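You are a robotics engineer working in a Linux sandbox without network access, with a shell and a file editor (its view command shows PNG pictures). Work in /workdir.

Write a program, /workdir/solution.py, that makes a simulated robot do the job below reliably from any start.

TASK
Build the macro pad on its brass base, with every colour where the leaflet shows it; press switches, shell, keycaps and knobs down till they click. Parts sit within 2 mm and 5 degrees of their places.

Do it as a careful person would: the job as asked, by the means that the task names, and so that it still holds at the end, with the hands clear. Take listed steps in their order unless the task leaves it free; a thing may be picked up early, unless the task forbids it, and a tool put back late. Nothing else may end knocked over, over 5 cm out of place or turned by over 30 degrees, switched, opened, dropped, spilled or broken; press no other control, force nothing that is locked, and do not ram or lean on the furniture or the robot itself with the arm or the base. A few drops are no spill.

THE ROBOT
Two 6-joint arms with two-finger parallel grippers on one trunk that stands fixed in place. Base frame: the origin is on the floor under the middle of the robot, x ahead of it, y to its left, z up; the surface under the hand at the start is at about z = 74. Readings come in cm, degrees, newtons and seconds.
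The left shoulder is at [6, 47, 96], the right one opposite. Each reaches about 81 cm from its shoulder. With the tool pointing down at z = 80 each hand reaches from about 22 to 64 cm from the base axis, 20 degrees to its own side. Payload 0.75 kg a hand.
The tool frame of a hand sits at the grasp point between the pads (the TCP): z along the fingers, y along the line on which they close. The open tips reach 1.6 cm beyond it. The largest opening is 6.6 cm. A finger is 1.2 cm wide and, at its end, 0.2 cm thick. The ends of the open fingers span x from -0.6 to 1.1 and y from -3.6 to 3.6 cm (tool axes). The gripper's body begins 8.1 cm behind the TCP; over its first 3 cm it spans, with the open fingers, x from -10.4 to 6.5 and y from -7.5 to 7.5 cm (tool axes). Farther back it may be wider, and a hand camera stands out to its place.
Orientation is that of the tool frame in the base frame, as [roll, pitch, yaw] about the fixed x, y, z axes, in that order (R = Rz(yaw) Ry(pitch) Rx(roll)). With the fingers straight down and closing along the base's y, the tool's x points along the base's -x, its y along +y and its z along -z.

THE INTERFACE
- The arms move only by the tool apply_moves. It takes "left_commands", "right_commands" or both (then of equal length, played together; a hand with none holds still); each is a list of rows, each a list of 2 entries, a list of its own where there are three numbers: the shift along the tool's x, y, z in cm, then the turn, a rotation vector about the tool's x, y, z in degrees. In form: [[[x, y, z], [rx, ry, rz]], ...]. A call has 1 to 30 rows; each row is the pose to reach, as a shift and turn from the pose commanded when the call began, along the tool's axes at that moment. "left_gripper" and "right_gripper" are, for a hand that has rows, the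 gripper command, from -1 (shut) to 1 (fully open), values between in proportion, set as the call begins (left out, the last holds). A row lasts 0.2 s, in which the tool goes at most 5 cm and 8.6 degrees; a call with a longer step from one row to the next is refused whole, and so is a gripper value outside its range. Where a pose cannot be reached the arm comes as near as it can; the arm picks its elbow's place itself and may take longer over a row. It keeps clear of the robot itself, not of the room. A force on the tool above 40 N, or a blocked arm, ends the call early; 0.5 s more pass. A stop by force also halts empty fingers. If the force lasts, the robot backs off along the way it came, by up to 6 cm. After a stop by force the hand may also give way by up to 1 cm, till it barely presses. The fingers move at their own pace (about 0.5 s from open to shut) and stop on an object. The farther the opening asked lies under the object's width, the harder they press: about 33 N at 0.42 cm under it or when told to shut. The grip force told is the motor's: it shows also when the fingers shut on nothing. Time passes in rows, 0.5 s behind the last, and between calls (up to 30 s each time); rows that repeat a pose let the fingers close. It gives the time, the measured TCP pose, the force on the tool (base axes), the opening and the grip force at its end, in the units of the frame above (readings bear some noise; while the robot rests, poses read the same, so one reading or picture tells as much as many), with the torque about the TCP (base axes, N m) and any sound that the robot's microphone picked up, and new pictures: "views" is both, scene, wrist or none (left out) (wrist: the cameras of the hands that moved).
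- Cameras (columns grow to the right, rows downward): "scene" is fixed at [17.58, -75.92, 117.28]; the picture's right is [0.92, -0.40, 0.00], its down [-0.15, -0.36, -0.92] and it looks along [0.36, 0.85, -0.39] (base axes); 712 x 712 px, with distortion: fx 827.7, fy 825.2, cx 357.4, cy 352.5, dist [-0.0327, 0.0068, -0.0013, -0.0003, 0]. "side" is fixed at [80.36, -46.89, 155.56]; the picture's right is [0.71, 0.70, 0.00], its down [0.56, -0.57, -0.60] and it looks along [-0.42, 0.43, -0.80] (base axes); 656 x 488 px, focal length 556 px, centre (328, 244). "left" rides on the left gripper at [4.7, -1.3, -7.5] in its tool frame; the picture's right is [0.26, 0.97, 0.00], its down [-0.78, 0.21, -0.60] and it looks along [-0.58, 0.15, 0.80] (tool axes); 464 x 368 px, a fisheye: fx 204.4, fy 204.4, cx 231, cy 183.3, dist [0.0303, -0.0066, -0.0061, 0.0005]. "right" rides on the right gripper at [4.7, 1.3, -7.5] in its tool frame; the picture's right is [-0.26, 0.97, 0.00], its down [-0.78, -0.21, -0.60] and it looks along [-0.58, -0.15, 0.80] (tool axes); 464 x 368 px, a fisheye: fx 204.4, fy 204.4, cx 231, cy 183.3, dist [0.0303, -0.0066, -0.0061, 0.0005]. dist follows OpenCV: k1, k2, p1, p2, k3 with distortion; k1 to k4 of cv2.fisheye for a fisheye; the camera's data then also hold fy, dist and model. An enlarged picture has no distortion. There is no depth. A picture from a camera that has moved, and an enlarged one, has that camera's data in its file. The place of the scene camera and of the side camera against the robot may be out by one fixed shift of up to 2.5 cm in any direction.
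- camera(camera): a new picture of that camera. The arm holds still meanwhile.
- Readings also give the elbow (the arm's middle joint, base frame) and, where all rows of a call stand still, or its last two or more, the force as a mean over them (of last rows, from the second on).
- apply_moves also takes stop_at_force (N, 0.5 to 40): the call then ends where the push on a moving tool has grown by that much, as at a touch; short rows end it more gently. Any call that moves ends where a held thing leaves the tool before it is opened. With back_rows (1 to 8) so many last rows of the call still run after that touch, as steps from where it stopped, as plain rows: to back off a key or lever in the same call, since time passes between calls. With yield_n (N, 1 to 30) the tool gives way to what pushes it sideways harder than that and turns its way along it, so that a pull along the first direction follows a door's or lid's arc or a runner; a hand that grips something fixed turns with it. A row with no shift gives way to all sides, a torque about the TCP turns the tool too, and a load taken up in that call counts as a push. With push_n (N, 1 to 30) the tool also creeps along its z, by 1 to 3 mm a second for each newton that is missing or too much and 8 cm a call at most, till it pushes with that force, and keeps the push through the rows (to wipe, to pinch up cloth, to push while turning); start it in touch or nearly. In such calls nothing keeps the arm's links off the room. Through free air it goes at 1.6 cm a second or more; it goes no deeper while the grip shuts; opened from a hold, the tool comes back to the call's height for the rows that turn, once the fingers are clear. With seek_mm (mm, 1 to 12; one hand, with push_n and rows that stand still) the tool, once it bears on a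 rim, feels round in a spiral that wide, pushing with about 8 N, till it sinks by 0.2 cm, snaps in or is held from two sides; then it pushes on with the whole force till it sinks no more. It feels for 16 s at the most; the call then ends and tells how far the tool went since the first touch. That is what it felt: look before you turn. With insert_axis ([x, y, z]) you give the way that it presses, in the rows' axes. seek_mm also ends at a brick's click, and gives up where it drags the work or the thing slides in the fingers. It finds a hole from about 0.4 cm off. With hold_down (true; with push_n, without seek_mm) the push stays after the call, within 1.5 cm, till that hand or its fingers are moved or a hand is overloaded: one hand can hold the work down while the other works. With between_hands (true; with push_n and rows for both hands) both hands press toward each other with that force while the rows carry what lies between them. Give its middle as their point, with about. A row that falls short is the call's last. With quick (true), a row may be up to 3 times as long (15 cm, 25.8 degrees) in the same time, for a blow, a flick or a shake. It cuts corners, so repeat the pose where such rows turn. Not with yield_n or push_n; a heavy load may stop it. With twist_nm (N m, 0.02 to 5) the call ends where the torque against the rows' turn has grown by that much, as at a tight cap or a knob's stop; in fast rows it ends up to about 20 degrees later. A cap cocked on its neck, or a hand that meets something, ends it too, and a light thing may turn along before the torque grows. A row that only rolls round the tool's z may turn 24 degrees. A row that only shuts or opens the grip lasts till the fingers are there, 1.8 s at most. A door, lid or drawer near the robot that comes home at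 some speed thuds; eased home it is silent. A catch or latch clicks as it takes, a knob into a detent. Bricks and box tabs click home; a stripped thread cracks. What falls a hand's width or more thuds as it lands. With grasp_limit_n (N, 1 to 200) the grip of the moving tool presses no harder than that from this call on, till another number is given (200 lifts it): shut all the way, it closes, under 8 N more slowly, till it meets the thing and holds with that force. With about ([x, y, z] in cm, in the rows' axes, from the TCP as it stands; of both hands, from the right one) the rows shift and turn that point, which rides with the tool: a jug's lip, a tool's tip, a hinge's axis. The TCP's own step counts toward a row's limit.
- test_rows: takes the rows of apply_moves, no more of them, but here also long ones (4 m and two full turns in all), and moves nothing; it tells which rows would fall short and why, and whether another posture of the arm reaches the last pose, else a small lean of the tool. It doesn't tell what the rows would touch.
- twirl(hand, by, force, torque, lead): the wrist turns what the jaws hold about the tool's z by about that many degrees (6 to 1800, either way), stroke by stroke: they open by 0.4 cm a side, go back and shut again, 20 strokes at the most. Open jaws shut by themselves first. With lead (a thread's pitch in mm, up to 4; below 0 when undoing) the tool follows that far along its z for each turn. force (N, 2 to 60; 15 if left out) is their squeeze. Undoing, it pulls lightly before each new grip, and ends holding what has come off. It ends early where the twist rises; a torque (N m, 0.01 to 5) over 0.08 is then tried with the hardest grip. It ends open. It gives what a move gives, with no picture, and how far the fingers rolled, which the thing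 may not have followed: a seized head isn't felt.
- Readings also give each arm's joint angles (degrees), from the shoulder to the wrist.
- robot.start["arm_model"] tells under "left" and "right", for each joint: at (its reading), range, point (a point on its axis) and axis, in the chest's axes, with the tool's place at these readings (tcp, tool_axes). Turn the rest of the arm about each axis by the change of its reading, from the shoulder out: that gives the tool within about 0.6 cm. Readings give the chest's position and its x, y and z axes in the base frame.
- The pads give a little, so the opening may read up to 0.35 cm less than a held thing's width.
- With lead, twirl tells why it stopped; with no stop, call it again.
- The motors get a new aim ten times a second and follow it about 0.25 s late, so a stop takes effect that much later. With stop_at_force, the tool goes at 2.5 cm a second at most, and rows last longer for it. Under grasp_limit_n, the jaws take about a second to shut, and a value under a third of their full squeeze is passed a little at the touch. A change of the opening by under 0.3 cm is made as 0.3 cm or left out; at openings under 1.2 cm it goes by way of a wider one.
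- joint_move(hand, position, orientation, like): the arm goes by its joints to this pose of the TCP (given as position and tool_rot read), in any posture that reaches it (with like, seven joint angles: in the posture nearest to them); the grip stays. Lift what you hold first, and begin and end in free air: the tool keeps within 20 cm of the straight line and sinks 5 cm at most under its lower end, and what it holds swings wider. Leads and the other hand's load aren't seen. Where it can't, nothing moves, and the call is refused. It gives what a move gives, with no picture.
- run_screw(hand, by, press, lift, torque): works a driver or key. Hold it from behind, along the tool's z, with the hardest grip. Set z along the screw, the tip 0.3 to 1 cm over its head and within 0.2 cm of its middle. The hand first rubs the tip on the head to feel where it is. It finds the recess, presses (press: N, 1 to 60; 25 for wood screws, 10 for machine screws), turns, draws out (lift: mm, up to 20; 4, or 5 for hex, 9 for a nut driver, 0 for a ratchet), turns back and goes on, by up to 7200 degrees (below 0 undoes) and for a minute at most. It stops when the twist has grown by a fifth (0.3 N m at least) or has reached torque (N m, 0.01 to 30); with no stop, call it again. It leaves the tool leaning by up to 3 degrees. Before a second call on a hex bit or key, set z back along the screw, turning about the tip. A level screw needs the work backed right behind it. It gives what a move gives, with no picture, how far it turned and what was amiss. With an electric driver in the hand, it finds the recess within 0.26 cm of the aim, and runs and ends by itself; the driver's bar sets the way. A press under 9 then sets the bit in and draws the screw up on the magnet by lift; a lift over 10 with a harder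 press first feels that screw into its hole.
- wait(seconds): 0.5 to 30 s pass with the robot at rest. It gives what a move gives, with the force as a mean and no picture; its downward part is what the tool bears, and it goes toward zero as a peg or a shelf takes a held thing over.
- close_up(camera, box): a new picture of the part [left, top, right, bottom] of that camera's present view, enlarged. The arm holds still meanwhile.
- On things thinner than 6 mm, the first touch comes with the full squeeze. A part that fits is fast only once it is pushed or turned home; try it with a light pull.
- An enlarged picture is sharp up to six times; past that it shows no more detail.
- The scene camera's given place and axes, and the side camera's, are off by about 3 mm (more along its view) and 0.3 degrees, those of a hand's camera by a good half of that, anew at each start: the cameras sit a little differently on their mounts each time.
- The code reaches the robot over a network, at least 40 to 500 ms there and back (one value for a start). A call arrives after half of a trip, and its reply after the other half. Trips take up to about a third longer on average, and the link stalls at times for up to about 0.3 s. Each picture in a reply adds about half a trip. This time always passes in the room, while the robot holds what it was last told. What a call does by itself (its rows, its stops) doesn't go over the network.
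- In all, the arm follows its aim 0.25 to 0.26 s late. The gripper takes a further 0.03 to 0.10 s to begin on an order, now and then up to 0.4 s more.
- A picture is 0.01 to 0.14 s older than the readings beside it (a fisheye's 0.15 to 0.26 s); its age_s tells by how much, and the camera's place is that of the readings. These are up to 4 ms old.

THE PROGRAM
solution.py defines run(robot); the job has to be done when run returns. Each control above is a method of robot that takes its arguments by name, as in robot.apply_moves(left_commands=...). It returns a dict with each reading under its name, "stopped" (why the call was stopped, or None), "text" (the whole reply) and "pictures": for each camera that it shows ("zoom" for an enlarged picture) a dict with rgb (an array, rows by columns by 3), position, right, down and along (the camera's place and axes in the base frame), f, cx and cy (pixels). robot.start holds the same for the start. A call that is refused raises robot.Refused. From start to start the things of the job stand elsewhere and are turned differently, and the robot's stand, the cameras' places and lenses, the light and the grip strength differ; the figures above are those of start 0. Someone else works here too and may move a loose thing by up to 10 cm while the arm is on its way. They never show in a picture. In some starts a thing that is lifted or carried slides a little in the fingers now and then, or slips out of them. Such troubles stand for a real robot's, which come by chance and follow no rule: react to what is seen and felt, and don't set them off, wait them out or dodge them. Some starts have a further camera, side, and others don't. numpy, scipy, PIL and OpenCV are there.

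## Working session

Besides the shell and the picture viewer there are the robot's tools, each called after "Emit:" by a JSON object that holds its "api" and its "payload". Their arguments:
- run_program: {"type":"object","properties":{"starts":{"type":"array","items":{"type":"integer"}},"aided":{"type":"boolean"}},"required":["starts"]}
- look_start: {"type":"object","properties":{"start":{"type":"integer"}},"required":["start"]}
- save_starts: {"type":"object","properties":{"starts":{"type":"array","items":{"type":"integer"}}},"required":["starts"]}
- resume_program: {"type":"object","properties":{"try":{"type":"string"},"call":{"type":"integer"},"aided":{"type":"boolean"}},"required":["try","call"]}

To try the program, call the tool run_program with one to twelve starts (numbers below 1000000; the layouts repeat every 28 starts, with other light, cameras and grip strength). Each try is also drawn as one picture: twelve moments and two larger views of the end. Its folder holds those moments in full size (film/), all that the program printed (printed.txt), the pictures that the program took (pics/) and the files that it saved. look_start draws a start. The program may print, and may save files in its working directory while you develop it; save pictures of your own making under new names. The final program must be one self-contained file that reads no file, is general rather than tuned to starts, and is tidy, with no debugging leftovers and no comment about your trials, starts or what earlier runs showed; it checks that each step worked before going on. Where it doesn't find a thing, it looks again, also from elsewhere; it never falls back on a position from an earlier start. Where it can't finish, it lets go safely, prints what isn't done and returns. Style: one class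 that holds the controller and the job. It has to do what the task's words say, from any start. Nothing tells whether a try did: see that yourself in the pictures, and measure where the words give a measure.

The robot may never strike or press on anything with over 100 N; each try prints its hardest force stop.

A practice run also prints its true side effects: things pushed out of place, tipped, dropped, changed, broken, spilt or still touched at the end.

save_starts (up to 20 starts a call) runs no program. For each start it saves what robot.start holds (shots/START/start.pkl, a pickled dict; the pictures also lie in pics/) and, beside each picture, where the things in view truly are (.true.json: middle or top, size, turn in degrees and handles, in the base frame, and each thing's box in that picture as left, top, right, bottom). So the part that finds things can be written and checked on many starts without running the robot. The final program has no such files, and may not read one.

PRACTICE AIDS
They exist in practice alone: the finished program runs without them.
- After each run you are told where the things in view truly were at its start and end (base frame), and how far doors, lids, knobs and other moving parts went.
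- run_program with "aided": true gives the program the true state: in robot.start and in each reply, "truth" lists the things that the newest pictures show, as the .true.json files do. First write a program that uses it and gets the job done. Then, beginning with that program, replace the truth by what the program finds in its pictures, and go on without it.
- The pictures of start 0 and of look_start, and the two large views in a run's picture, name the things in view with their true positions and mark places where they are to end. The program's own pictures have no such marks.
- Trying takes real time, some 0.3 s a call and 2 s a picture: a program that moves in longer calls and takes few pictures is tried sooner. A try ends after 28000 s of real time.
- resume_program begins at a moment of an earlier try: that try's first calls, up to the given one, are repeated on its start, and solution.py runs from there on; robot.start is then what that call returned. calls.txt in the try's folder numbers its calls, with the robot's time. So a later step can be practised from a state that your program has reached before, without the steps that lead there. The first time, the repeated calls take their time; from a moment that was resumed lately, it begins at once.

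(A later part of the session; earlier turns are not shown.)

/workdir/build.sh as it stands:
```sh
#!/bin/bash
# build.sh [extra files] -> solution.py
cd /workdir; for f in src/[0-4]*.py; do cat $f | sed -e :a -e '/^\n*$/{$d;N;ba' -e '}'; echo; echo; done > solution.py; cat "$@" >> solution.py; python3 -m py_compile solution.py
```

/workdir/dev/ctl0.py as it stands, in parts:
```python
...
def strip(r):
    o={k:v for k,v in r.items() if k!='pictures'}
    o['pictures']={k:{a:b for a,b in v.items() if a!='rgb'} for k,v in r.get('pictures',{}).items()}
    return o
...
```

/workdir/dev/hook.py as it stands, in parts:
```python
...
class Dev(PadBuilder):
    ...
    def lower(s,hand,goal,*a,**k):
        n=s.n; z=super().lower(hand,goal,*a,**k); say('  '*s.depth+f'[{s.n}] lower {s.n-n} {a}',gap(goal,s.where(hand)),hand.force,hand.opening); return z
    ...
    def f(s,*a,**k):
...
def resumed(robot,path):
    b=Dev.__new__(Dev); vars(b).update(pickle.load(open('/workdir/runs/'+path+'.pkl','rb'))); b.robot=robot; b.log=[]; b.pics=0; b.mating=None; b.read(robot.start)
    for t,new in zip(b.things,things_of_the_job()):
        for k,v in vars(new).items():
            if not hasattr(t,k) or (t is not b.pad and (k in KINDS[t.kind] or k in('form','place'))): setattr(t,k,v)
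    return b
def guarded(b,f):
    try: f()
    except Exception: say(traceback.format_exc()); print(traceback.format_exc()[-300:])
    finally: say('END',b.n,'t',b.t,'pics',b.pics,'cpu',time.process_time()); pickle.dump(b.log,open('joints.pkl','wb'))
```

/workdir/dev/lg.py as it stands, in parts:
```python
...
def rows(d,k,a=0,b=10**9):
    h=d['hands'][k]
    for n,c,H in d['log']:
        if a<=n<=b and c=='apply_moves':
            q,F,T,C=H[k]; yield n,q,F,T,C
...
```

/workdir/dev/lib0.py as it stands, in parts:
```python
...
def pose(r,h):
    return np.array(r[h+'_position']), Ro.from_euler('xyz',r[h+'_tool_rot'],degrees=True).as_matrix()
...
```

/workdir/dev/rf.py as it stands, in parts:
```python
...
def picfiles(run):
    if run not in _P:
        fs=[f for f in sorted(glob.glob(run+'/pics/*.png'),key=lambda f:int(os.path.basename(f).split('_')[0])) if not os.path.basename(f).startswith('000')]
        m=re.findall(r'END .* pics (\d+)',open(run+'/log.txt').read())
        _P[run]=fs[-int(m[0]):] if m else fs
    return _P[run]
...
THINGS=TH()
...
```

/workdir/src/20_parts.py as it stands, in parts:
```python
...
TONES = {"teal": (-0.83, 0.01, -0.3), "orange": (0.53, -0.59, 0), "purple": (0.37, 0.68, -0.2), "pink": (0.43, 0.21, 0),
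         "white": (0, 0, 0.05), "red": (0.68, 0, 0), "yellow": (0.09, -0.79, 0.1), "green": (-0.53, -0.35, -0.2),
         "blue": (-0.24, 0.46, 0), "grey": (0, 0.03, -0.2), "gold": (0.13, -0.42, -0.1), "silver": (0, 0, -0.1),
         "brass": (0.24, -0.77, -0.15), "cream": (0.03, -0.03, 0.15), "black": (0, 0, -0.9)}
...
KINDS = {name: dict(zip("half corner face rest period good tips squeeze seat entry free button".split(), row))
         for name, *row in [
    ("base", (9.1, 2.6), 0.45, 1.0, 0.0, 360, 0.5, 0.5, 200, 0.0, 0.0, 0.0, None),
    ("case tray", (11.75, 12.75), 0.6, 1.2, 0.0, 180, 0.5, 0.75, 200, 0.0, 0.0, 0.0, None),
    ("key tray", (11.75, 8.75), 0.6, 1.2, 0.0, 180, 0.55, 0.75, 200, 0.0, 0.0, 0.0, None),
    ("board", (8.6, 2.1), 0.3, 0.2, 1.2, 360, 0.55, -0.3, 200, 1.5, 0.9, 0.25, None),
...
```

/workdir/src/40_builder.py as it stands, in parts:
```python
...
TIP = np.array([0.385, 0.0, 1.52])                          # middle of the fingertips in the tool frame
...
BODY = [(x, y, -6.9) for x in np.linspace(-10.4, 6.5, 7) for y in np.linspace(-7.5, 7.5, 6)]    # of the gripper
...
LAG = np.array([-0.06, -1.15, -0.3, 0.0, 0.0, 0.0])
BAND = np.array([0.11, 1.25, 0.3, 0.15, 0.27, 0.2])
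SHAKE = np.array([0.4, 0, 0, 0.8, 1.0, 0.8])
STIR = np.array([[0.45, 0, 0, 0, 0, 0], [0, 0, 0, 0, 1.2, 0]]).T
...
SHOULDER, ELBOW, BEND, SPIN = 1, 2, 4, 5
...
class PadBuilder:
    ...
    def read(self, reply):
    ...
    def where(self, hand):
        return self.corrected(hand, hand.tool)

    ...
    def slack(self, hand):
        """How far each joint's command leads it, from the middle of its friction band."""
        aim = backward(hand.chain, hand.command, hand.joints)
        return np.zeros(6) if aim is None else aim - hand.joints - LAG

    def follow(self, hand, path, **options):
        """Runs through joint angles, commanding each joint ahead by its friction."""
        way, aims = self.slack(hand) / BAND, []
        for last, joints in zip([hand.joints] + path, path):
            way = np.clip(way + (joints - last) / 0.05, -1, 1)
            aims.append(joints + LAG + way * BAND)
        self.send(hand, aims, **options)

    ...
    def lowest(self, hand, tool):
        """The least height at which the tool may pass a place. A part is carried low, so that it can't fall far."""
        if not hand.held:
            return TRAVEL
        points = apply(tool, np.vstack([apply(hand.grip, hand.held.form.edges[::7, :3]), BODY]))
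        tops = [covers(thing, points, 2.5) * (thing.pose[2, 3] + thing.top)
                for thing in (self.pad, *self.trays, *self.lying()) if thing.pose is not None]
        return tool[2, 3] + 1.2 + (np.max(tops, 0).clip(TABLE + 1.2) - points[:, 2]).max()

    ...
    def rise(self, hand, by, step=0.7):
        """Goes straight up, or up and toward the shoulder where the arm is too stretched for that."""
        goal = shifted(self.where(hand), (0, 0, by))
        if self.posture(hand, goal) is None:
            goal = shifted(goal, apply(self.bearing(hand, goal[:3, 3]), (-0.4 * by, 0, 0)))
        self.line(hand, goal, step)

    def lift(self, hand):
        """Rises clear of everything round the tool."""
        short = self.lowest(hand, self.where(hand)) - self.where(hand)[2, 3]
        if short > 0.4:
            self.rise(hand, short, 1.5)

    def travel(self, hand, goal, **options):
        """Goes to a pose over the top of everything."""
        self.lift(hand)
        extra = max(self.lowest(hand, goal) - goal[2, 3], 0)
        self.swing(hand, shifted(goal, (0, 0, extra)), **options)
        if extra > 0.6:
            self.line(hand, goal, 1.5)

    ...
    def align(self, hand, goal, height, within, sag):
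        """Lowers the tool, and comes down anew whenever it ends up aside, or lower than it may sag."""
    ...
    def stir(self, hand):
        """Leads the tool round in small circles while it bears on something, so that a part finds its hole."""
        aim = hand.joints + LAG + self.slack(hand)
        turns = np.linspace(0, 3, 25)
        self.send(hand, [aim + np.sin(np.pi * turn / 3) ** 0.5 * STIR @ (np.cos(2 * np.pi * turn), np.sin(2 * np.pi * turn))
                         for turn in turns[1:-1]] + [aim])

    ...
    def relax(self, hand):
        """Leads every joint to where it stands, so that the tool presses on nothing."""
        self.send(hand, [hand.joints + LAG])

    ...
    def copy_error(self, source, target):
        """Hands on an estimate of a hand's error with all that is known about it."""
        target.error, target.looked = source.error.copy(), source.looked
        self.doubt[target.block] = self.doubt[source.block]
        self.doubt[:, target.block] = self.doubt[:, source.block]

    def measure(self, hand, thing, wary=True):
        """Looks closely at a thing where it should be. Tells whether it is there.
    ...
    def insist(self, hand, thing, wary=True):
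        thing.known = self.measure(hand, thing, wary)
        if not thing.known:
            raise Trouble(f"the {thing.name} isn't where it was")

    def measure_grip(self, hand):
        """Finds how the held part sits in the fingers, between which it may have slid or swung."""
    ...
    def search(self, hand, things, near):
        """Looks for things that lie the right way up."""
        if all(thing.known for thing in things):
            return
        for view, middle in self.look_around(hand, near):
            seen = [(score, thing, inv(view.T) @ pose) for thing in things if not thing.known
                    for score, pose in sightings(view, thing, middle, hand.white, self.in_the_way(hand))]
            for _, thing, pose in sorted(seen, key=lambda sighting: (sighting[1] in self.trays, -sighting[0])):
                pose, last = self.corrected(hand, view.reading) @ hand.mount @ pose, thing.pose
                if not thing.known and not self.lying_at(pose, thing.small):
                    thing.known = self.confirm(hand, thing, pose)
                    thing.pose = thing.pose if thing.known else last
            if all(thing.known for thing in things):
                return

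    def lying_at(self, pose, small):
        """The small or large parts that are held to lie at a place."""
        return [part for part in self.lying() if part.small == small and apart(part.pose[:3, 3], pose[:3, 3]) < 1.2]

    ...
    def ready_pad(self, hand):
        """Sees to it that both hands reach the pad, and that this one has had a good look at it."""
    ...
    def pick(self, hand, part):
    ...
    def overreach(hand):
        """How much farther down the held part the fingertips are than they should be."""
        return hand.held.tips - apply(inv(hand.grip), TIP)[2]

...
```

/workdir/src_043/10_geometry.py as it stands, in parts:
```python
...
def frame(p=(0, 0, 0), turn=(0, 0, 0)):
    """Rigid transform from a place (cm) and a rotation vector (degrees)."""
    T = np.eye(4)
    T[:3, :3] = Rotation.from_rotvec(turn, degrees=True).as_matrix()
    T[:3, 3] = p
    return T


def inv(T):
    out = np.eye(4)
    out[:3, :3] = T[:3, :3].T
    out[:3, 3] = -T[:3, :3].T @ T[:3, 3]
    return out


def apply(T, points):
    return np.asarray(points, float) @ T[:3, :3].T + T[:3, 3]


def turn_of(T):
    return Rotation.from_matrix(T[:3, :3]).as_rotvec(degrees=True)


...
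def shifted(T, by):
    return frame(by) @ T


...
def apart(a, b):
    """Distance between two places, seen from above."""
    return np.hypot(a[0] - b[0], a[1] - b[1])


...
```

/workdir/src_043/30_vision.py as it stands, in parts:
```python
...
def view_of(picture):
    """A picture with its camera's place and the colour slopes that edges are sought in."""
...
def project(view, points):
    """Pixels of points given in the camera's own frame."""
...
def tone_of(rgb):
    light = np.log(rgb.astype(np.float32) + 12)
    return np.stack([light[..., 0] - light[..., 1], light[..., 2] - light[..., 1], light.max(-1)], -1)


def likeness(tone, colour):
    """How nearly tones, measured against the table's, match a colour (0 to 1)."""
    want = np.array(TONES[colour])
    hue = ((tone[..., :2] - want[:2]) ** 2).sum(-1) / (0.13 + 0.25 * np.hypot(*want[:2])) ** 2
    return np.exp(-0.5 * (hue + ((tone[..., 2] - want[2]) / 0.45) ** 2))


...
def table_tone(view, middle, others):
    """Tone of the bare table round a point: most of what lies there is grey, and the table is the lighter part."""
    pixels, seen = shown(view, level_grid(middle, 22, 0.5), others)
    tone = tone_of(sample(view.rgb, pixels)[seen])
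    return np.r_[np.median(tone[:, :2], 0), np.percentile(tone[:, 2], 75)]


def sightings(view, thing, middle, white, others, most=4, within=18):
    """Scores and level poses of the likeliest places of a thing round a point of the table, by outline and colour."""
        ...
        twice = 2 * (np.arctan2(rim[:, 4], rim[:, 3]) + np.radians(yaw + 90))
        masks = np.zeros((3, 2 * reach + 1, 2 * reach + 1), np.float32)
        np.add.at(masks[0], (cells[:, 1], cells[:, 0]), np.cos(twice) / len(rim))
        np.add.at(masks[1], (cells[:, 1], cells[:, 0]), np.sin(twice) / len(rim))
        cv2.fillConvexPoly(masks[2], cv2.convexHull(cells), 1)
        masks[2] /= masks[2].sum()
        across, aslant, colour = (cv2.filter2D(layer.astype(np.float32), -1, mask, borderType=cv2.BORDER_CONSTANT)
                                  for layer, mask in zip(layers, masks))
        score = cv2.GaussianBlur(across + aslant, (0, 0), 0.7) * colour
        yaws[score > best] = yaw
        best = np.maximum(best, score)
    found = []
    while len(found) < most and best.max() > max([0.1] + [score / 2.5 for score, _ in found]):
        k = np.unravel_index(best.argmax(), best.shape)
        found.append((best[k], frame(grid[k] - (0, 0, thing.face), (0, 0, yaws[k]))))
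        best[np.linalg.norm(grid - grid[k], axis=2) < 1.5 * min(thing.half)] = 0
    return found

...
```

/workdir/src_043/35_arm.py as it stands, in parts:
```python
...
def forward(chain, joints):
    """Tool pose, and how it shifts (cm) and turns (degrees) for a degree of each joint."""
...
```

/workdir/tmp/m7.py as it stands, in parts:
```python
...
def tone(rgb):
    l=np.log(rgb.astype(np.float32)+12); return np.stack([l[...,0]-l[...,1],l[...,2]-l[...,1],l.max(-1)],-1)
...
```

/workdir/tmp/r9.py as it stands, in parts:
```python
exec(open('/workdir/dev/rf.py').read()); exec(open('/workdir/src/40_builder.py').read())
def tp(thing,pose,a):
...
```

```bash
cd /workdir && grep -n "== assemble red" runs/043_start244/log.txt; awk '/== assemble red/{f=1} f' runs/043_start244/log.txt | sed -e 's/^ *//' -e 's/  */ /g' | cut -c1-170 | head -60
```

```text
471:== assemble red keycap: call 610 t 937
500:== assemble red keycap: call 643 t 1000
543:== assemble red keycap: call 712 t 1171
586:== assemble red keycap: call 782 t 1339
631:== assemble red keycap: call 852 t 1503
674:== assemble red keycap: call 922 t 1668
== assemble red keycap: call 610 t 937
[610] > assemble red keycap
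[610] > lies_ready right red keycap
[610] > ready_pad right
[615] v169 measure brass base [ 28.72 -2.8 74. 0.13 0.22 -84.32] d [ 0.06 -0.03 0.01 0.11 0.17 -0.18] 0.63 e546 0.2s 
[615] v170 measure brass base [ 28.7 -2.8 74. 0.12 0.81 -84.31] d [-0.03 -0. 0. -0.02 0.6 0.01] 0.62 e565 2.1s 
err [-0.21 -0.29 -0.01 -0.25] tilt 0.1/0 hand [-0.18 -0.23 -0.33 -0.58 -0.49 1.98]
[618] v171 measure brass base [ 28.69 -2.77 74. 0. 0.46 -84.26] d [-0.01 0.01 0.01 -0.02 0.41 -0.01] 0.62 e598 0.3s 
[618] v172 measure brass base [ 28.66 -2.78 74.01 -0.12 1.15 -84.26] d [-0.03 -0.01 0.01 -0.12 0.69 0. ] 0.63 e611 2.6s 
err [-0.19 -0.28 -0.01 -0.26] tilt 0.1/0 hand [-0.2 -0.24 -0.34 -0.86 -0.64 1.98]
[618] > seize right red keycap hold [0. 0. 0.22 0. 0. 0. ] cost -0.20
[621] v173 measure red keycap [ 46.99 -20.89 74.27 -0.84 0.09 -89.76] d [-0.48 -0.18 0.09 -1.08 0.17 -0.04] 0.83 e116 0.1s 
[621] v174 measure red keycap [ 46.99 -20.89 74.27 -0.98 0.11 -89.77] d [ 0. -0. -0. -0.14 0.01 -0. ] 0.83 e116 0.3s 
err [-0.21 -0.24 -0.17 0.32] tilt 0.4/0 hand [-0.12 -0.23 -0.37 -0.56 -0.98 2.07]
[626] lower 4 (np.float64(1.5550000000000002), 0.2) [ 0.02 -0.02 1.52 -0.06 0.08 -0.06] [-2.8 -1.2 -0.1] 2.99
[627] v175 measure red keycap [ 47.07 -20.84 74.26 -0.53 -0.02 -89.61] d [-0.02 -0. 0.03 -0.17 0.02 0.06] 0.81 e136 0.1s 
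err [-0.22 -0.24 -0.17 0.35] tilt 0.4/0 hand [-0.11 -0.23 -0.39 -0.48 -1. 2.05]
[630] lower 3 (0, 0.08) [-0. -0.03 0.04 -0.13 0.1 -0.01] [-2. -1.7 1.8] 2.99
grip 1.71 [-2. -1.3 0.6]
[633] v176 measure_grip red keycap [ 47.02 -21.09 76.25 -1.64 1.47 -89.44] d [ 0.07 -0.13 -0.01 -0.81 0.98 0.2 ] 0.79 e129 0.1s 
[633] > insert right red keycap
[635] v177 measure_grip red keycap [ 28.15 3.38 79.63 -0.29 0.26 -84.06] d [ 0.01 0.01 -0.02 -0.08 -0.09 0.06] 0.78 e127 0.1s 
[637] v178 measure brass base [ 28.67 -2.79 74.03 -0.01 0.34 -84.18] d [-0.05 -0.02 0.03 -0.03 0.29 0. ] 0.62 e615 0.3s 
[637] v179 measure brass base [ 28.65 -2.79 74.03 -0.01 0.86 -84.18] d [-0.02 0. 0.01 -0. 0.52 0. ] 0.63 e623 2.6s 
err [-0.17 -0.28 -0.01 -0.09] tilt 0.1/0 hand [-0.17 -0.23 -0.37 -0.99 -0.81 2.16]
STOPPED 639 stopped in row 4 (right hand): the held thing left the tool; the commanded pose is now the measured one
[639] TROUBLE in insert: stopped in row 4 (right hand): the held thing left the tool; the commanded pose is now the measured one
[639] > recover
[639] > let_go right
== assemble red keycap: call 643 t 1000
[643] > assemble red keycap
[643] > lies_ready right red keycap
[643] > track_down right red keycap [28.03 3.52 78.76]
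[643] > look_out right [28.03 3.52 74. ]
[645] > look_out right [19.97 -0.51 74. ]
[647] > look_out right [28.42 2.09 74. ]
[650] v180 examine red keycap [ 28.26 1.74 76.98 -178.29 -15.84 5.06] d [-0. 0. -0. -0.04 -0.38 -0. ] 0.52 e82 0.2s NO
[650] > look_out right [28.94 -1.94 74. ]
[653] v181 examine red keycap [ 28.82 -1.89 76.48 22.56 -172.23 97.2 ] d [-0.01 0.12 -0.01 2.89 0.52 0.27] 0.50 e79 0.2s NO
[653] > look_out right [30. 6. 74.]
[655] > look_out right [ 30. -10. 74.]
[657] > look_out right [43. 6. 74.]
[659] > look_out right [ 43. -10. 74.]
[661] > look_out right [55. 6. 74.]
[663] > look_out right [ 30. -25. 74.]
[665] > look_out right [ 55. -10. 74.]
[667] > look_out right [ 43. -25. 74.]
[669] > look_out right [ 55. -25. 74.]
[671] > look_out right [ 30. -40. 74.]
[673] > look_out right [ 43. -40. 74.]
[675] > look_out right [ 55. -40. 74.]
[677] > track_down left red keycap [28.03 3.52 78.76]
[677] > look_out left [28.03 3.52 74. ]
[680] > look_out left [20.36 -0.64 74. ]
[682] > look_out left [28.94 1.05 74. ]
[685] v182 examine red keycap [ 28.18 2.41 78.6 170.01 11.52 -176.57] d [ 0. -0.02 -0.01 1.86 0.24 0.07] 0.39 e52 0.3s NO
[685] > look_out left [29.33 -3.11 74. ]
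[688] v183 examine red keycap [ 28.72 -1.56 77.81 167.96 6.48 -178.61] d [ 0. -0.02 -0.04 2.22 0.17 -0.28] 0.42 e59 0.3s NO
[688] > look_out left [30. 10. 74.]
[690] > look_out left [30. -6. 74.]
```

```bash
cd /workdir && cat tmp/pv.py; grep -n "" runs/043_start244/calls.txt | sed -n 643,650p; awk 'NR<=647 && (/camera|close_up/)' runs/043_start244/calls.txt | wc -l; ls runs/043_start244/pics | wc -l;  ls runs/043_start244/pics | sed -n '1,6p;380,390p'; grep "MOVED.*red" runs/043_start244/log.txt
```

```text
exec(open('/workdir/dev/rf.py').read())
# pv.py cols width run pic..   raw pictures by index
run=sorted(glob.glob(f'/workdir/runs/*{sys.argv[3]}*'))[-1]; F=picfiles(run)
cv2.imwrite('/workdir/tmp/a.png',mont([cv2.imread(F[int(n)-1]) for n in sys.argv[4:]],int(sys.argv[1]),int(sys.argv[2]),sys.argv[4:]))
643:643 1000.2 s joint_move
644:644 1003.3 s apply_moves
645:645 1003.4 s camera
646:646 1006.2 s apply_moves
647:647 1006.3 s camera
648:648 1008.7 s apply_moves
649:649 1008.8 s camera
650:650 1009.1 s close_up
208
834
000_left.json
000_left.png
000_right.json
000_right.png
000_scene.json
000_scene.png
385_zoom.png
386_zoom.json
386_zoom.png
403_zoom.json
403_zoom.png
408_zoom.json
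408_zoom.png
415_zoom.json
415_zoom.png
419_zoom.json
419_zoom.png
   MOVED 282 red pad keycap [51.4, -17.1, 75.0] -91.0 -> [47.8, -20.4, 75.0] -90.0 tilt 0 [74.4, 75.6]
```

```bash
cd /workdir && python3 -W ignore tmp/pv.py 3 464 043_start244 207 208 209
```

```text
(no output)
```

View /workdir/tmp/a.png

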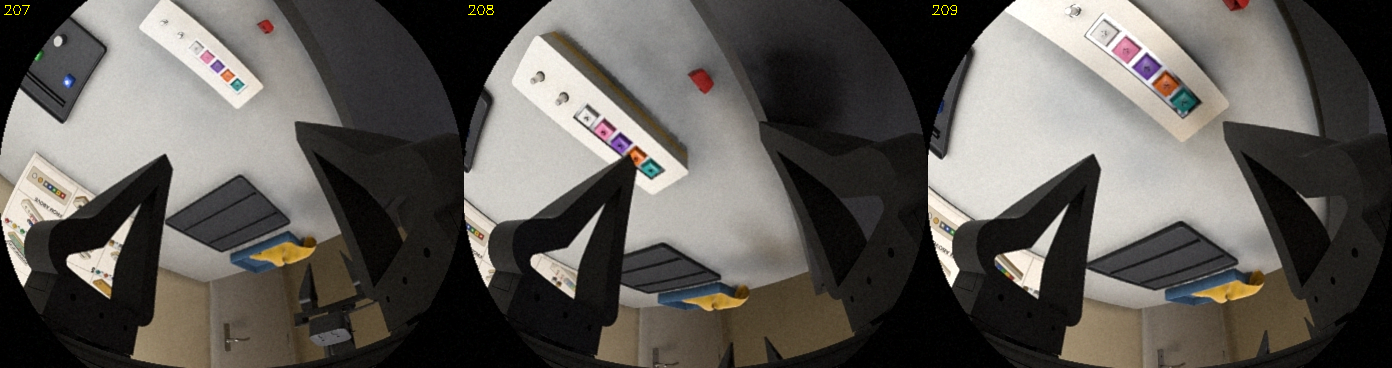

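```bash
cd /workdir && cat dev/rf.py; cat > tmp/s1.py <<'E'
exec(open('/workdir/dev/rf.py').read())
import json
run=sorted(glob.glob('/workdir/runs/043_start244'))[-1]; F=picfiles(run)
def load(f):
    d=json.load(open(f[:-4]+'.json')); d['rgb']=cv2.imread(f)[...,::-1]; return d
d=load(F[207]); print({k:v for k,v in d.items() if k!='rgb'})
E
python3 -W ignore tmp/s1.py
```

```text
exec(open('/workdir/dev/v.py').read())
import re
_P={}
def picfiles(run):
    if run not in _P:
        fs=[f for f in sorted(glob.glob(run+'/pics/*.png'),key=lambda f:int(os.path.basename(f).split('_')[0])) if not os.path.basename(f).startswith('000')]
        m=re.findall(r'END .* pics (\d+)',open(run+'/log.txt').read())
        _P[run]=fs[-int(m[0]):] if m else fs
    return _P[run]
def TH(): return {t.name:t for t in things_of_the_job()}
THINGS=TH()
def shot(run,n):
    run=run if '/' in run else glob.glob(f'/workdir/runs/{run}*')[0]
    d=SimpleNamespace(**pickle.load(open(f'{run}/f{n:03d}.pkl','rb')))
    d.views=[SimpleNamespace(**v,rgb=np.ascontiguousarray(cv2.imread(picfiles(run)[v['index']-1])[...,::-1]),slopes=None) for v in d.views]
    d.thing=THINGS[d.name]; d.form=d.form or d.thing.form
    forms=[finger_shape(max(d.opening-.1,0))]
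    if d.held and d.ctx!='measure_grip': forms.append(THINGS[d.held].form)
    d.others=list(zip(forms,d.others)); d.n=n
    return d
def shots(run,pred):
    run=run if '/' in run else glob.glob(f'/workdir/runs/{run}*')[0]
    for f in sorted(glob.glob(run+'/f???.pkl')):
        d=pickle.load(open(f,'rb'))
        if pred(d): yield shot(run,int(f[-7:-4]))
def p6(T): return np.r_[T[:3,3],turn_of(T@frame(turn=(0,0,-yaw_of(T))))[:2],yaw_of(T)]
{'position': [18.42, -5.18, 91.54], 'right': [-0.8315, 0.5523, 0.0595], 'down': [0.4276, 0.568, 0.7033], 'along': [0.3546, 0.6102, -0.7084], 'f': 204.4, 'cx': 231.0, 'cy': 183.3, 'fy': 204.4, 'dist': [0.0303, -0.0066, -0.0061, 0.0005], 'model': 'fisheye', 'age_s': 0.209}
```

```bash
cd /workdir && python3 - <<'E'
import re
p='src/30_vision.py'; s=open(p).read()
s=s.replace("""        score = cv2.GaussianBlur(across + aslant, (0, 0), 0.7) * colour
""","""        blob = (colour - cv2.GaussianBlur(colour, (0, 0), 2 * size / cell)).clip(0) * thing.small
        score = (cv2.GaussianBlur(across + aslant, (0, 0), 0.7) + 0.5 * blob) * colour
""")
open(p,'w').write(s)
E
head -20 dev/v.py; cat > tmp/s1.py <<'E'
exec(open('/workdir/dev/rf.py').read())
import json
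run=sorted(glob.glob('/workdir/runs/043_start244'))[-1]; F=picfiles(run)
def load(f):
    d=json.load(open(f[:-4]+'.json')); d['rgb']=cv2.imread(f)[...,::-1]; return view_of(d)
for n,mid,w in((206,(28,3.5,74),18),(207,(20,-.5,74),2.5)):
    v=load(F[n]); mid=np.array(mid,float); white=table_tone(v,mid,[])
    print([(round(s,2),p[:3,3].round(1)) for s,p in sightings(v,THINGS['red keycap'],mid,white,[],4,w)])
E
./build.sh; python3 -W ignore tmp/s1.py
```

```text
import glob,json,os,sys,pickle,time
sys.path.insert(0,'/workdir')
for _f in sorted(glob.glob('/workdir/src/[0-3]*.py')): exec(compile(open(_f).read(),_f,'exec'))
from mont import mont
np.set_printoptions(precision=2,suppress=True,linewidth=200)
def load(run,n,kind='zoom'):
    f=f'{run}/pics/{n:03d}_{kind}'; p=json.load(open(f+'.json')); p['rgb']=cv2.imread(f+'.png')[...,::-1]
    v=view_of(p); v.name=f'{n}'; return v
def draw(v,items,others=(),k=2,crop=None):
    im=cv2.resize(v.rgb[...,::-1],None,fx=k,fy=k,interpolation=cv2.INTER_CUBIC); allp=[]
    for i,(form,pose) in enumerate(items):
        s=seen_edges(v,form,pose,list(others)+[it for j,it in enumerate(items) if j!=i],3.0)
        for p in s.pixels: cv2.circle(im,tuple(np.round(((p+.5)*k-.5)*16).astype(int)),12,[(0,0,255),(255,0,255),(255,255,0)][i%3],-1,cv2.LINE_AA,4)
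        allp.append(s.pixels)
    allp=np.vstack(allp)
    if crop is not None and len(allp):
        c=(allp.min(0)+allp.max(0))/2*k; w=int(((allp.max(0)-allp.min(0)).max()/2+crop)*k)
        im=cv2.getRectSubPix(im,(2*w,2*w),tuple(np.round(c)+.5))
    return im
def ortho(v,pose,z,hx,hy,k=50,c=(0,0)):
[(np.float64(0.29), array([19.5, -0.1, 74.4])), (np.float64(0.23), array([28.3,  2.1, 74.4])), (np.float64(0.2), array([28.5, -2. , 74.4]))]
[(np.float64(0.12), array([19.5, -0.2, 74.4]))]
```

```bash
cd /workdir && cat >> tmp/s1.py <<'E'
    px=project(v,apply(inv(v.T),np.array([[19.5,-.2,74.9]])))[0].round().astype(int)
    t=tone_of(v.rgb[px[1]-3:px[1]+4:3,px[0]-3:px[0]+4:3]).reshape(-1,3)-white; print(t.round(2).tolist(),likeness(t,'red').round(2))
E
python3 -W ignore tmp/s1.py
```

```text
[(np.float64(0.29), array([19.5, -0.1, 74.4])), (np.float64(0.23), array([28.3,  2.1, 74.4])), (np.float64(0.2), array([28.5, -2. , 74.4]))]
[[0.9800000190734863, -0.05000000074505806, -0.3700000047683716], [1.2100000381469727, -0.11999999731779099, -0.3100000023841858], [0.8299999833106995, -0.05000000074505806, -0.46000000834465027], [0.9900000095367432, -0.03999999910593033, -0.4000000059604645], [1.1699999570846558, 0.019999999552965164, -0.23999999463558197], [1.190000057220459, -0.03999999910593033, -0.2800000011920929], [0.8999999761581421, -0.019999999552965164, -0.5099999904632568], [0.949999988079071, -0.029999999329447746, -0.28999999165534973], [1.1799999475479126, -0.10999999940395355, -0.25]] [0.43 0.16 0.51 0.39 0.23 0.19 0.4  0.54 0.2 ]
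[(np.float64(0.12), array([19.5, -0.2, 74.4]))]
[[1.0299999713897705, -0.12999999523162842, -0.3400000035762787], [1.190000057220459, -0.029999999329447746, -0.46000000834465027], [0.8100000023841858, -0.10000000149011612, -0.7400000095367432], [1.090000033378601, -0.05999999865889549, -0.3400000035762787], [1.149999976158142, -0.05000000074505806, -0.44999998807907104], [1.2100000381469727, -0.07000000029802322, -0.5600000023841858], [1.1100000143051147, -0.03999999910593033, -0.3199999928474426], [1.1200000047683716, -0.03999999910593033, -0.36000001430511475], [1.25, -0.029999999329447746, -0.4300000071525574]] [0.35 0.14 0.22 0.28 0.17 0.1  0.27 0.24 0.1 ]
```

```bash
cd /workdir && cat tmp/ins.py; python3 -W ignore tmp/ins.py 043 switch | cut -c1-200 | head -80
```

```text
# ins.py RUN kind : one line per insertion: pick z miss, tips depth in part frame, stall heights, outcome
import glob,re,sys,pickle,numpy as np
exec(open('/workdir/dev/rf.py').read()); TIP=np.array([.385,0,1.52])
for run in sorted(glob.glob(f'/workdir/runs/{sys.argv[1]}*')):
    cur=None; out=[]
    for l in open(run+'/log.txt'):
        m=re.search(r'\[(\d+)\] > (seize|insert) (\w+) (\w+ \w+)',l)
        if m and m.group(2)=='seize': cur=m.group(4); zm=None
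        if cur is None or sys.argv[2] not in cur: continue
        if m and m.group(2)=='insert': out.append(f'\n{run[-3:]} {m.group(1):>4} {cur[:9]:9} pick {zm}')
        if not out and 'lower' not in l: continue
        m=re.search(r'lower \d+ \(0, 0.08\) \[([^\]]*)\]',l)
        if m: zm=m.group(1).split()[2]
        if not out: continue
        m=re.search(r' v(\d+) measure_grip',l)
        if m:
            d=pickle.load(open(f'{run}/f{int(m.group(1)):03d}.pkl','rb')); tips=apply(inv(d['found'].pose)@d['others'][0],TIP)[2]; sc=d['found'].score
        m=re.search(r'lower \d+ \(0\.\d+, 0.2, 0.5\) \[([^\]]*)\]',l)
        if m:
            v=[float(x) for x in m.group(1).split()]
            out.append((f' tips {tips:.2f} s{sc:.2f}' if out[-1][0]=='\n' else '')+f' h{v[2]:.2f}')
        m=re.search(r'bear (\d+) dz (\S+)',l)
        if m: out.append(f' b{m.group(1)}:{m.group(2)}')
        if 'SOUND' in l: out.append(' SNAP')
        if '> tap' in l: out.append(' tap')
        if 'SITS' in l: out.append(' '+re.sub(r'\s+',' ',l.strip()[5:]).replace('[ ','[').replace(' ]',']'))
        if 'TROUBLE' in l: out.append(' !'+l.split(': ',1)[1].strip()[-22:])
    print(''.join(out),end='')
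print()

224  242 teal swit pick 0. True [0.04 0.1 -0.16 0.] 0 tap SNAP
224  303 orange sw pick 0.03 True [0.04 -0. -0.16 1.] 0 tap SNAP b8:-0.10
224  362 purple sw pick -0.02 True [-0.14 0.03 -0.16 0.] 0 tap SNAP b8:-0.08
224  415 pink swit pick -0.09 True [-0.01 0.11 -0.16 0.] 0 tap SNAP b8:-0.10
224  486 white swi pick -0.06 True [0.01 0.11 -0.16 0.] 0 tap SNAP b8:-0.13
225  306 teal swit pick -0. True [-0. 0.01 -0.16 -0.] 0 tap SNAP
225  408 orange sw pick -0.14 True [0.09 -0.02 -0.16 -0.] 0 tap SNAP b8:-0.13
225  461 purple sw pick -0.09 True [-0.01 0.05 -0.16 -0.] 0 tap SNAP b8:-0.16
225  519 pink swit pick -0.14 True [-0.01 0.01 -0.16 -0.] 0 tap b8:-0.05 SNAP b14:-0.12
225  596 white swi pick 0.04 !t slide into its place
225  621 white swi pick 0.04 True [-0.02 -0.02 -0.16 -0.] 0 tap SNAP b8:-0.13
231  219 teal swit pick -0.01 True [0. 0. -0.16 -1.] 0 tap SNAP b8:-0.15
231  321 orange sw pick 0.07 True [-0.01 0. -0.16 1.] 0 tap SNAP b8:-0.16
231  375 purple sw pick -0.1 !t slide into its place
231  411 purple sw pick -0.1 True [-0.01 0. -0.16 0.] 0 tap SNAP b8:-0.12
231  471 pink swit pick -0.09 True [-0.01 0. -0.16 0.] 0 tap SNAP b8:-0.14
231  525 white swi pick -0.06 True [-0.02 0. -0.16 0.] 0 tap SNAP b8:-0.15
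236  258 teal swit pick -0.07 True [0. 0. -0.16 0.] 0 tap SNAP b8:-0.12
236  310 orange sw pick -0.12 False [-0. 0.1 -0.16 0.] 21 !esn't lie in its place False [-0. 0.1 -0.16 0.] 21 !e fingers as it should
236  400 orange sw pick 0.01 True [0.1 0. -0.16 0.] 0 tap SNAP b8:-0.11
236  460 purple sw pick -0. True [0.09 0. -0.16 1.] 0 tap SNAP b8:-0.19
236  532 pink swit pick -0.04 True [0.09 0. -0.16 0.] 0 tap SNAP b8:-0.12
236  593 white swi pick 0.02 True [0.08 0. -0.16 0.] 0 tap SNAP b8:-0.09
237  214 teal swit pick 0. True [-0. -0.02 -0.16 0.] 0 tap SNAP b8:-0.16
237  266 orange sw pick -0.01 True [0.09 -0.05 -0.16 0.] 0 tap SNAP b8:-0.12
237  316 purple sw pick -0.09 True [0.09 0.01 -0.16 0.] 0 tap SNAP b8:-0.41
237  364 pink swit pick 0.01 True [-0.02 0.08 -0.16 0.] 0 tap SNAP b8:-0.11
237  418 white swi pick 0.04 True [0.08 -0.05 -0.16 -90.] 0 tap SNAP b8:-0.14
243  327 teal swit pick -0.01 True [-0. 0.02 -0.16 0.] 0 tap SNAP b8:-0.14
243  376 orange sw pick 0.02 True [0.09 -0.05 -0.16 0.] 0 tap SNAP b8:-0.16
243  433 purple sw pick -0.15 True [-0.01 -0.01 -0.16 0.] 0 tap SNAP b8:-0.18
243  501 pink swit pick 0.06 True [-0.01 0.02 -0.16 0.] 0 tap SNAP b8:-0.14
243  550 white swi pick -0.01 True [-0.02 -0.04 -0.16 0.] 0 tap SNAP b8:-0.13
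244  225 teal swit pick 0.06 True [0.06 -0.04 -0.16 -0.] 0 tap SNAP b8:-0.17
244  316 orange sw pick -0.02 True [0.07 -0.04 -0.16 -1.] 0 tap SNAP b8:-0.14
244  372 purple sw pick 0.04 True [-0.03 -0.03 -0.16 -0.] 0 tap SNAP b8:-0.15
244  437 pink swit pick -0.11 True [-0.01 0.07 -0.16 -0.] 0 tap SNAP b8:-0.14
244  497 white swi pick 0.01 True [0.08 -0.04 -0.16 -0.] 0 tap SNAP b8:-0.14
247  218 teal swit pick -0. True [-0.03 -0.15 -0.16 -0.] 0 tap SNAP b8:-0.11
247  315 orange sw pick 0. True [-0.02 -0.09 -0.16 -0.] 0 tap SNAP b8:-0.15
247  371 purple sw pick -0.07 True [-0.02 -0.02 -0.16 -0.] 0 tap SNAP b8:-0.13
247  436 pink swit pick -0.01 SNAP !s now the measured one
247  474 white swi pick -0.04 True [-0.12 0.02 -0.16 -0.] 0 tap SNAP b8:-0.15
248  248 teal swit pick -0.11 False [-0.1 -0.01 -0.16 0.] 21 !esn't lie in its place False [-0.1 -0.01 -0.16 0.] 21
248  305 teal swit pick -0.12 !t slide into its place
248  415 teal swit pick -0.06 True [-0. -0.01 -0.16 91.] 0 tap SNAP b8:-0.17
248  536 orange sw pick -0.14 True [-0.01 0.02 -0.16 0.] 0 tap SNAP
248  602 purple sw pick -0.07 True [-0.01 0.05 -0.16 1.] 0 tap SNAP b8:-0.12
248  677 pink swit pick -0.09 True [-0.11 -0.01 -0.16 0.] 0 tap SNAP b8:-0.18
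248  728 white swi pick -0.11 True [-0.02 0.02 -0.16 0.] 0 tap SNAP b8:-0.16
249  221 teal swit pick -0.13 True [-0.11 -0.04 -0.16 -0.] 0 tap SNAP b8:-0.14
249  324 orange sw pick -0.04 True [-0.01 -0.04 -0.16 -0.] 0 tap SNAP b8:-0.14
249  382 purple sw pick -0.04 True [-0.01 -0.04 -0.16 -0.] 0 tap SNAP b8:-0.11
249  439 pink swit pick -0.04 True [-0.01 -0.04 -0.16 -0.] 0 tap SNAP b8:-0.09
249  498 white swi pick -0.04 True [-0.02 -0.04 -0.16 -0.] 0 tap SNAP b8:-0.12
250  250 teal swit pick 0.03 True [-0. -0.02 -0.16 1.] 0 tap SNAP b8:-0.15
250  317 orange sw pick 0.08 True [0.09 -0.05 -0.16 1.] 0 tap SNAP b8:-0.13
250  373 purple sw pick 0.06 True [0.09 -0.09 -0.16 0.] 0 tap SNAP
250  431 pink swit pick -0.15 True [0.09 -0.02 -0.16 1.] 0 tap SNAP b8:-0.12
250  483 white swi pick 0.03 True [0.08 -0.05 -0.16 0.] 0 tap SNAP b8:-0.11
251  334 teal swit pick 0.04 False [0. 0. -0.16 0.] 22 !esn't lie in its place False [0. 0. -0.16 0.] 22 !e fingers as it should
251  432 teal swit pick -0.07 False [0. 0. -0.16 -90.] 20 !esn't lie in its place False [0. 0. -0.16 -90.] 20
251  489 teal swit pick -0.1 False [0. 0. -0.16 -90.] 22 !esn't lie in its place False [0. 0. -0.16 -90.] 22
251  540 teal swit pick -0.13 !t slide into its place
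251  575 teal swit pick -0.13 False [0. -0.11 -0.16 0.] 24 !esn't lie in its place
```

```bash
cd /workdir && cat > tmp/in2.py <<'E'
# in2.py RUN kind : heights, overreach, tilt of the held part in the room at each grip look
import glob,re,sys,pickle,numpy as np
exec(open('/workdir/dev/rf.py').read()); TIP=np.array([.385,0,1.52]); kind=sys.argv[2]
for run in sorted(glob.glob(f'/workdir/runs/{sys.argv[1]}*')):
    cur=None; out=[]; rows=[]
    for l in open(run+'/log.txt'):
        m=re.search(r'\[(\d+)\] > insert (\w+) (\w+ \w+)',l)
        if m:
            cur=m.group(3) if kind in m.group(3) else None; g0=None
            if cur: out=[f'{run[-3:]} {m.group(1):>4} {cur[:6]:6}']; rows.append(out)
        if cur is None: continue
        m=re.search(r' v(\d+) measure_grip',l)
        if m:
            d=pickle.load(open(f'{run}/f{int(m.group(1)):03d}.pkl','rb')); g=inv(d['others'][0])@d['found'].pose; tips=apply(inv(g),TIP)[2]; sc=d['found'].score
        m=re.search(r'lower \d+ \(0\.\d+, 0.2, 0.5, 0.\d+\) \[([^\]]*)\] \[([^\]]*)\]',l)
        if m:
            v=[float(x) for x in m.group(1).split()]; f=[float(x) for x in m.group(2).split()]
            ch='' if g0 is None else ' turned '+' '.join(f'{x:.0f}' for x in turn_of(g@inv(g0)))
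            out.append(f'{ch} |or {KINDS[kind]["tips"]-tips:.2f} s{sc:.2f} xy {v[0]:.2f} {v[1]:.2f} h{v[2]:.2f} F{f[2]:.0f}'); g0=g
        if 'SITS' in l: out.append(' '+l.split()[1]+(' tilt '+l.split()[-1] if 'False' in l else '')); cur=None
        if 'TROUBLE' in l: out.append(' !'+l.split(': ',1)[1].strip()[-12:]); cur=None
    for o in rows:
        if len(o)>3 or 'True' not in o[-1] or len(sys.argv)>3: print(''.join(o))
E
python3 -W ignore tmp/in2.py 043 switch
```

```text
224  303 orange |or -0.08 s0.43 xy -0.02 0.08 h0.43 F6 turned 1 2 -0 |or -0.00 s0.41 xy -0.04 0.14 h0.18 F4 True
224  362 purple |or -0.03 s0.40 xy -0.05 0.03 h0.53 F5 turned -1 -0 0 |or -0.03 s0.48 xy -0.04 -0.03 h0.13 F3 True
224  415 pink s |or 0.06 s0.42 xy 0.10 0.04 h0.52 F8 turned 1 -0 0 |or 0.08 s0.51 xy 0.08 0.11 h0.24 F5 True
224  486 white  |or -0.06 s0.39 xy 0.03 0.06 h0.53 F6 turned 0 0 -0 |or -0.06 s0.50 xy -0.04 0.01 h0.14 F5 True
225  306 teal s |or -0.27 s0.44 xy 0.10 0.00 h0.40 F5 turned -0 0 -0 |or -0.27 s0.51 xy 0.05 0.06 h0.00 F5 True
225  461 purple |or -0.01 s0.43 xy -0.08 0.05 h0.49 F8 turned -0 -0 0 |or 0.06 s0.48 xy -0.04 0.02 h0.15 F3 True
225  519 pink s |or 0.07 s0.45 xy 0.09 0.10 h0.76 F2 turned -0 0 -0 |or 0.07 s0.50 xy 0.05 0.10 h0.19 F2 True
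225  596 white  |or -0.04 s0.42 xy 0.06 -0.02 h0.89 F1 turned 0 -0 0 |or -0.03 s0.43 xy 0.08 -0.04 h0.68 F1 !to its place
231  375 purple |or 0.19 s0.32 xy 0.11 0.02 h0.51 F7 turned -0 -22 -1 |or 0.25 s0.40 xy 0.15 0.00 h0.45 F10 !to its place
231  411 purple |or 0.25 s0.38 xy 0.06 0.06 h0.53 F6 turned -0 -2 -0 |or 0.28 s0.39 xy 0.12 0.01 h0.41 F7 True
236  310 orange |or 0.10 s0.48 xy 0.01 0.01 h0.37 F9 False tilt 21
237  214 teal s |or -0.07 s0.47 xy 0.08 -0.03 h0.46 F7 turned -1 2 -0 |or 0.11 s0.48 xy 0.07 -0.01 h0.25 F6 True
237  364 pink s |or 0.03 s0.44 xy 0.08 0.01 h0.53 F5 turned 0 0 -0 |or 0.02 s0.51 xy -0.02 -0.02 h0.14 F4 True
243  376 orange |or -0.05 s0.47 xy 0.07 0.05 h0.56 F0 turned 1 -1 0 |or -0.00 s0.50 xy -0.16 -0.02 h0.15 F2 True
244  316 orange |or -0.05 s0.51 xy 0.03 0.08 h0.76 F2 turned 0 0 0 |or -0.05 s0.53 xy 0.04 -0.00 h0.16 F4 True
244  372 purple |or -0.07 s0.47 xy 0.01 0.01 h0.54 F9 turned -0 1 0 |or -0.09 s0.53 xy 0.11 -0.03 h0.10 F4 True
244  437 pink s |or 0.06 s0.49 xy -0.01 0.07 h0.52 F6 turned -0 -0 0 |or 0.08 s0.55 xy 0.18 0.03 h0.16 F1 True
244  497 white  |or -0.05 s0.44 xy 0.01 0.10 h0.50 F13 turned -1 -1 0 |or -0.00 s0.58 xy 0.12 -0.06 h0.16 F4 True
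247  436 pink s |or -0.09 s0.43 xy 0.05 0.03 h0.74 F5 !measured one
248  248 teal s |or 0.05 s0.47 xy -0.01 0.02 h0.30 F8 False tilt 21
248  305 teal s |or 1.01 s0.33 xy 0.09 0.12 h0.51 F2 turned -4 0 -0 |or 0.92 s0.36 xy 0.12 0.52 h11.54 F0 !to its place
248  415 teal s |or 0.09 s0.50 xy 0.06 0.05 h0.38 F9 turned 0 4 -0 |or 0.13 s0.53 xy 0.00 0.22 h0.14 F9 True
248  536 orange |or 0.12 s0.51 xy 0.08 -0.02 h0.51 F7 turned 0 -1 0 |or 0.20 s0.57 xy -0.01 0.08 h0.30 F7 True
248  602 purple |or -0.01 s0.42 xy 0.15 0.01 h0.54 F8 turned 5 -1 0 |or 0.11 s0.51 xy -0.13 -0.06 h0.19 F4 True
248  677 pink s |or 0.06 s0.42 xy -0.00 -0.00 h0.44 F6 turned 1 0 -0 |or 0.09 s0.54 xy -0.12 0.03 h0.16 F5 True
249  221 teal s |or -0.14 s0.45 xy -0.02 0.06 h0.39 F5 turned -2 -1 0 |or -0.12 s0.46 xy 0.14 0.03 h0.02 F6 True
249  324 orange |or -0.02 s0.45 xy -0.02 0.10 h0.88 F1 turned -0 -0 -0 |or -0.00 s0.47 xy -0.00 -0.04 h0.15 F1 True
249  498 white  |or 0.03 s0.39 xy 0.05 0.02 h0.88 F1 turned -0 0 0 |or 0.03 s0.45 xy -0.01 0.01 h0.18 F1 True
250  250 teal s |or -0.07 s0.44 xy 0.06 -0.07 h0.47 F8 turned -0 2 0 |or -0.12 s0.46 xy -0.00 0.03 h0.04 F2 True
250  317 orange |or -0.14 s0.49 xy 0.03 0.07 h0.53 F10 turned -1 -0 -0 |or -0.17 s0.49 xy 0.11 0.04 h0.10 F6 True
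250  483 white  |or -0.08 s0.40 xy -0.05 0.13 h0.49 F8 turned -0 -2 0 |or -0.08 s0.52 xy 0.03 0.06 h0.16 F1 True
251  334 teal s |or -0.09 s0.43 xy 0.14 -0.04 h0.33 F6 turned -1 13 -0 |or 0.17 s0.49 xy 0.35 0.24 h0.30 F13 False tilt 22
251  432 teal s |or 0.04 s0.43 xy 0.05 0.12 h0.27 F3 False tilt 20
251  489 teal s |or 0.00 s0.44 xy 0.06 0.00 h0.39 F6 turned -0 2 -0 |or 0.10 s0.42 xy 0.16 0.05 h0.20 F5 False tilt 22
251  540 teal s |or 0.25 s0.47 xy 0.06 -0.03 h0.52 F7 turned -1 2 -1 |or 0.29 s0.48 xy -0.04 0.15 h0.49 F5 !to its place
251  575 teal s |or 0.30 s0.50 xy 0.08 0.12 h0.49 F8 turned -3 4 1 |or 0.39 s0.45 xy 0.08 0.09 h0.36 F9 False tilt 24
```

```bash
cd /workdir && python3 - <<'E'
p='src/30_vision.py'; s=open(p).read()
s=s.replace('''    """How nearly tones, measured against the table's, match a colour (0 to 1)."""
    want = np.array(TONES[colour])
    hue = ((tone[..., :2] - want[:2]) ** 2).sum(-1) / (0.13 + 0.25 * np.hypot(*want[:2])) ** 2
''','''    """How nearly tones, measured against the table's, match a colour or a deeper shade of it (0 to 1)."""
    want = np.array(TONES[colour])
    depth = np.clip(tone[..., :2] @ want[:2] / (want[:2] @ want[:2] + 0.02), 1, 1.5)[..., None]
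    hue = ((tone[..., :2] - depth * want[:2]) ** 2).sum(-1) / (0.13 + 0.25 * np.hypot(*want[:2])) ** 2
''')
open(p,'w').write(s)
p='src/40_builder.py'; s=open(p).read()
s=s.replace('''        """Runs through joint angles, commanding each joint ahead by its friction."""
        way, aims = self.slack(hand) / BAND, []
        for last, joints in zip([hand.joints] + path, path):
            way = np.clip(way + (joints - last) / 0.05, -1, 1)
            aims.append(joints + LAG + way * BAND)
''','''        """Runs through joint angles, commanding each joint ahead by its friction and its sag."""
        def sag(joints):
            return SAG * (apart(forward(hand.chain, joints)[0][:3, 3], hand.chain.points[SHOULDER]) - 33)

        way, aims = (self.slack(hand) + sag(hand.joints)) / BAND, []
        for last, joints in zip([hand.joints] + path, path):
            way = np.clip(way + (joints - last) / 0.05, -1, 1)
            aims.append(joints + LAG + way * BAND - sag(joints))
''')
s=s.replace('''SHAKE = np.array''','''SAG = np.array([0, 0.028, 0, 0, 0, 0])                      # more for each centimetre that the arm stretches out
SHAKE = np.array''',1)
s=s.replace('''        short = self.lowest(hand, self.where(hand)) - self.where(hand)[2, 3]
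        if short > 0.4:
            self.rise(hand, short, 1.5)
''','''        for more in (0, 0.5, 1):
            short = self.lowest(hand, self.where(hand)) - self.where(hand)[2, 3]
            if short > 0.45:
                self.rise(hand, short + more, 1.5)
''')
s=s.replace("hand.held.form.edges[::7, :3]), BODY]))","hand.held.form.edges[::7, :3]), BODY, TIP]))")
s=s.replace("if not thing.known and not self.lying_at(pose, thing.small):","if not thing.known and not (thing.rest and self.lying_at(pose, thing.small)):")
open(p,'w').write(s)
E
python3 -W ignore tmp/s1.py | grep float64; cat dev/tumble.py | head -30; cat tmp/e2.py tmp/full.py
```

```text
[(np.float64(0.45), array([19.5, -0.1, 74.4])), (np.float64(0.23), array([28.3,  2.1, 74.4])), (np.float64(0.2), array([28.5, -2. , 74.4]))]
[(np.float64(0.24), array([19.5, -0.2, 74.4]))]
def tumble(b,part,lean=-30,end=45):
    h=b.right; b.find(h,part)
    holds=[x for x in b.rescues(part) if abs(np.degrees(np.arcsin((part.pose@x[1])[2,0]))+lean)<3]
    holds=[(-tilt_of(grasp((0,0,0),0,end)@inv(g))/200,g,w) for c,g,w in holds]
    b.seize(h,part,b.choose_hold(h,part,holds))
    real=h.grip; h.grip=inv(grasp((0,0,0),0,end))@frame((0,0,-.5)); h.grip[:3,3]=real[:3,3]; goal=b.landing(h); h.grip=real
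    goal=shifted(goal,(0,0,TABLE-apply(goal@real,part.form.edges[:,:3])[:,2].min()))
    h.source=b.corrected(h,goal,-1)@real; b.put_down(h)
def show(b,part):
    h=b.right; p=np.array([*part.pose[:2,3],TABLE]); b.look_out(h,p,18); b.close_ups(h,part.form,part.pose,[],1.5); say('SHOW',part.name,b.pics,b.trd(part.name)); b.keep('shown')
def run(robot):
    b=resumed(robot,'041_start184/state_404')
    def f():
        while b.parts and b.persist(b.assemble,b.parts[0]): pass
    guarded(b,f)
def run(robot):
    b=Dev(robot); guarded(b,b.run)
```

```bash
cd /workdir && cat > tmp/e3.py <<'E'
SQUEEZE=30
def run(robot):
    b=resumed(robot,'043_start251/state_276')
    def f():
        h=b.right; part=b.parts[0]; part.squeeze=SQUEEZE
        b.ready_pad(h); b.pick(h,part); b.mating=part
        def goal(z=0,off=(0,0)): return shifted(b.pad.pose@frame((*off,0))@part.place@inv(h.grip),(0,0,z))
        b.copy_error(b.at_pad,h); b.travel(h,goal(3.1)); b.measure_grip(h); b.insist(h,b.pad)
        def rel():
            T=inv(b.pad.pose@part.place)@b.where(h)@h.grip
            return f'{T[:3,3]} {turn_of(T).round()} F{h.force[2]:.0f}'
        for off in [(0,0),(.2,0),(-.2,0),(0,.2),(0,-.2),(.15,.15),(-.15,-.15),(.15,-.15),(-.15,.15),(0,0)]:
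            b.lower(h,goal(0,off),1.7,.12); b.measure_grip(h); b.measure(h,b.pad,wary=False)
            b.align(h,goal(0,off),.9,.04,.25)
            z=b.lower(h,goal(0,off),.2,.2,.5,.16); g=h.grip; b.measure_grip(h)
            text=f'{off} or {b.overreach(h):.2f} | {rel()} piv {turn_of(h.grip@inv(g)).round()}'
            if z>.28:
                g=h.grip; b.stir(h); text+=f' | stir {rel()}'; b.measure_grip(h); text+=f' piv {turn_of(h.grip@inv(g)).round()}'
            print(text)
            if part.clicked: print('clicked'); break
            b.relax(h); b.rise(h,2.2)
    guarded(b,f)
E
./build.sh dev/hook.py tmp/e3.py
```

```text
(no output)
```

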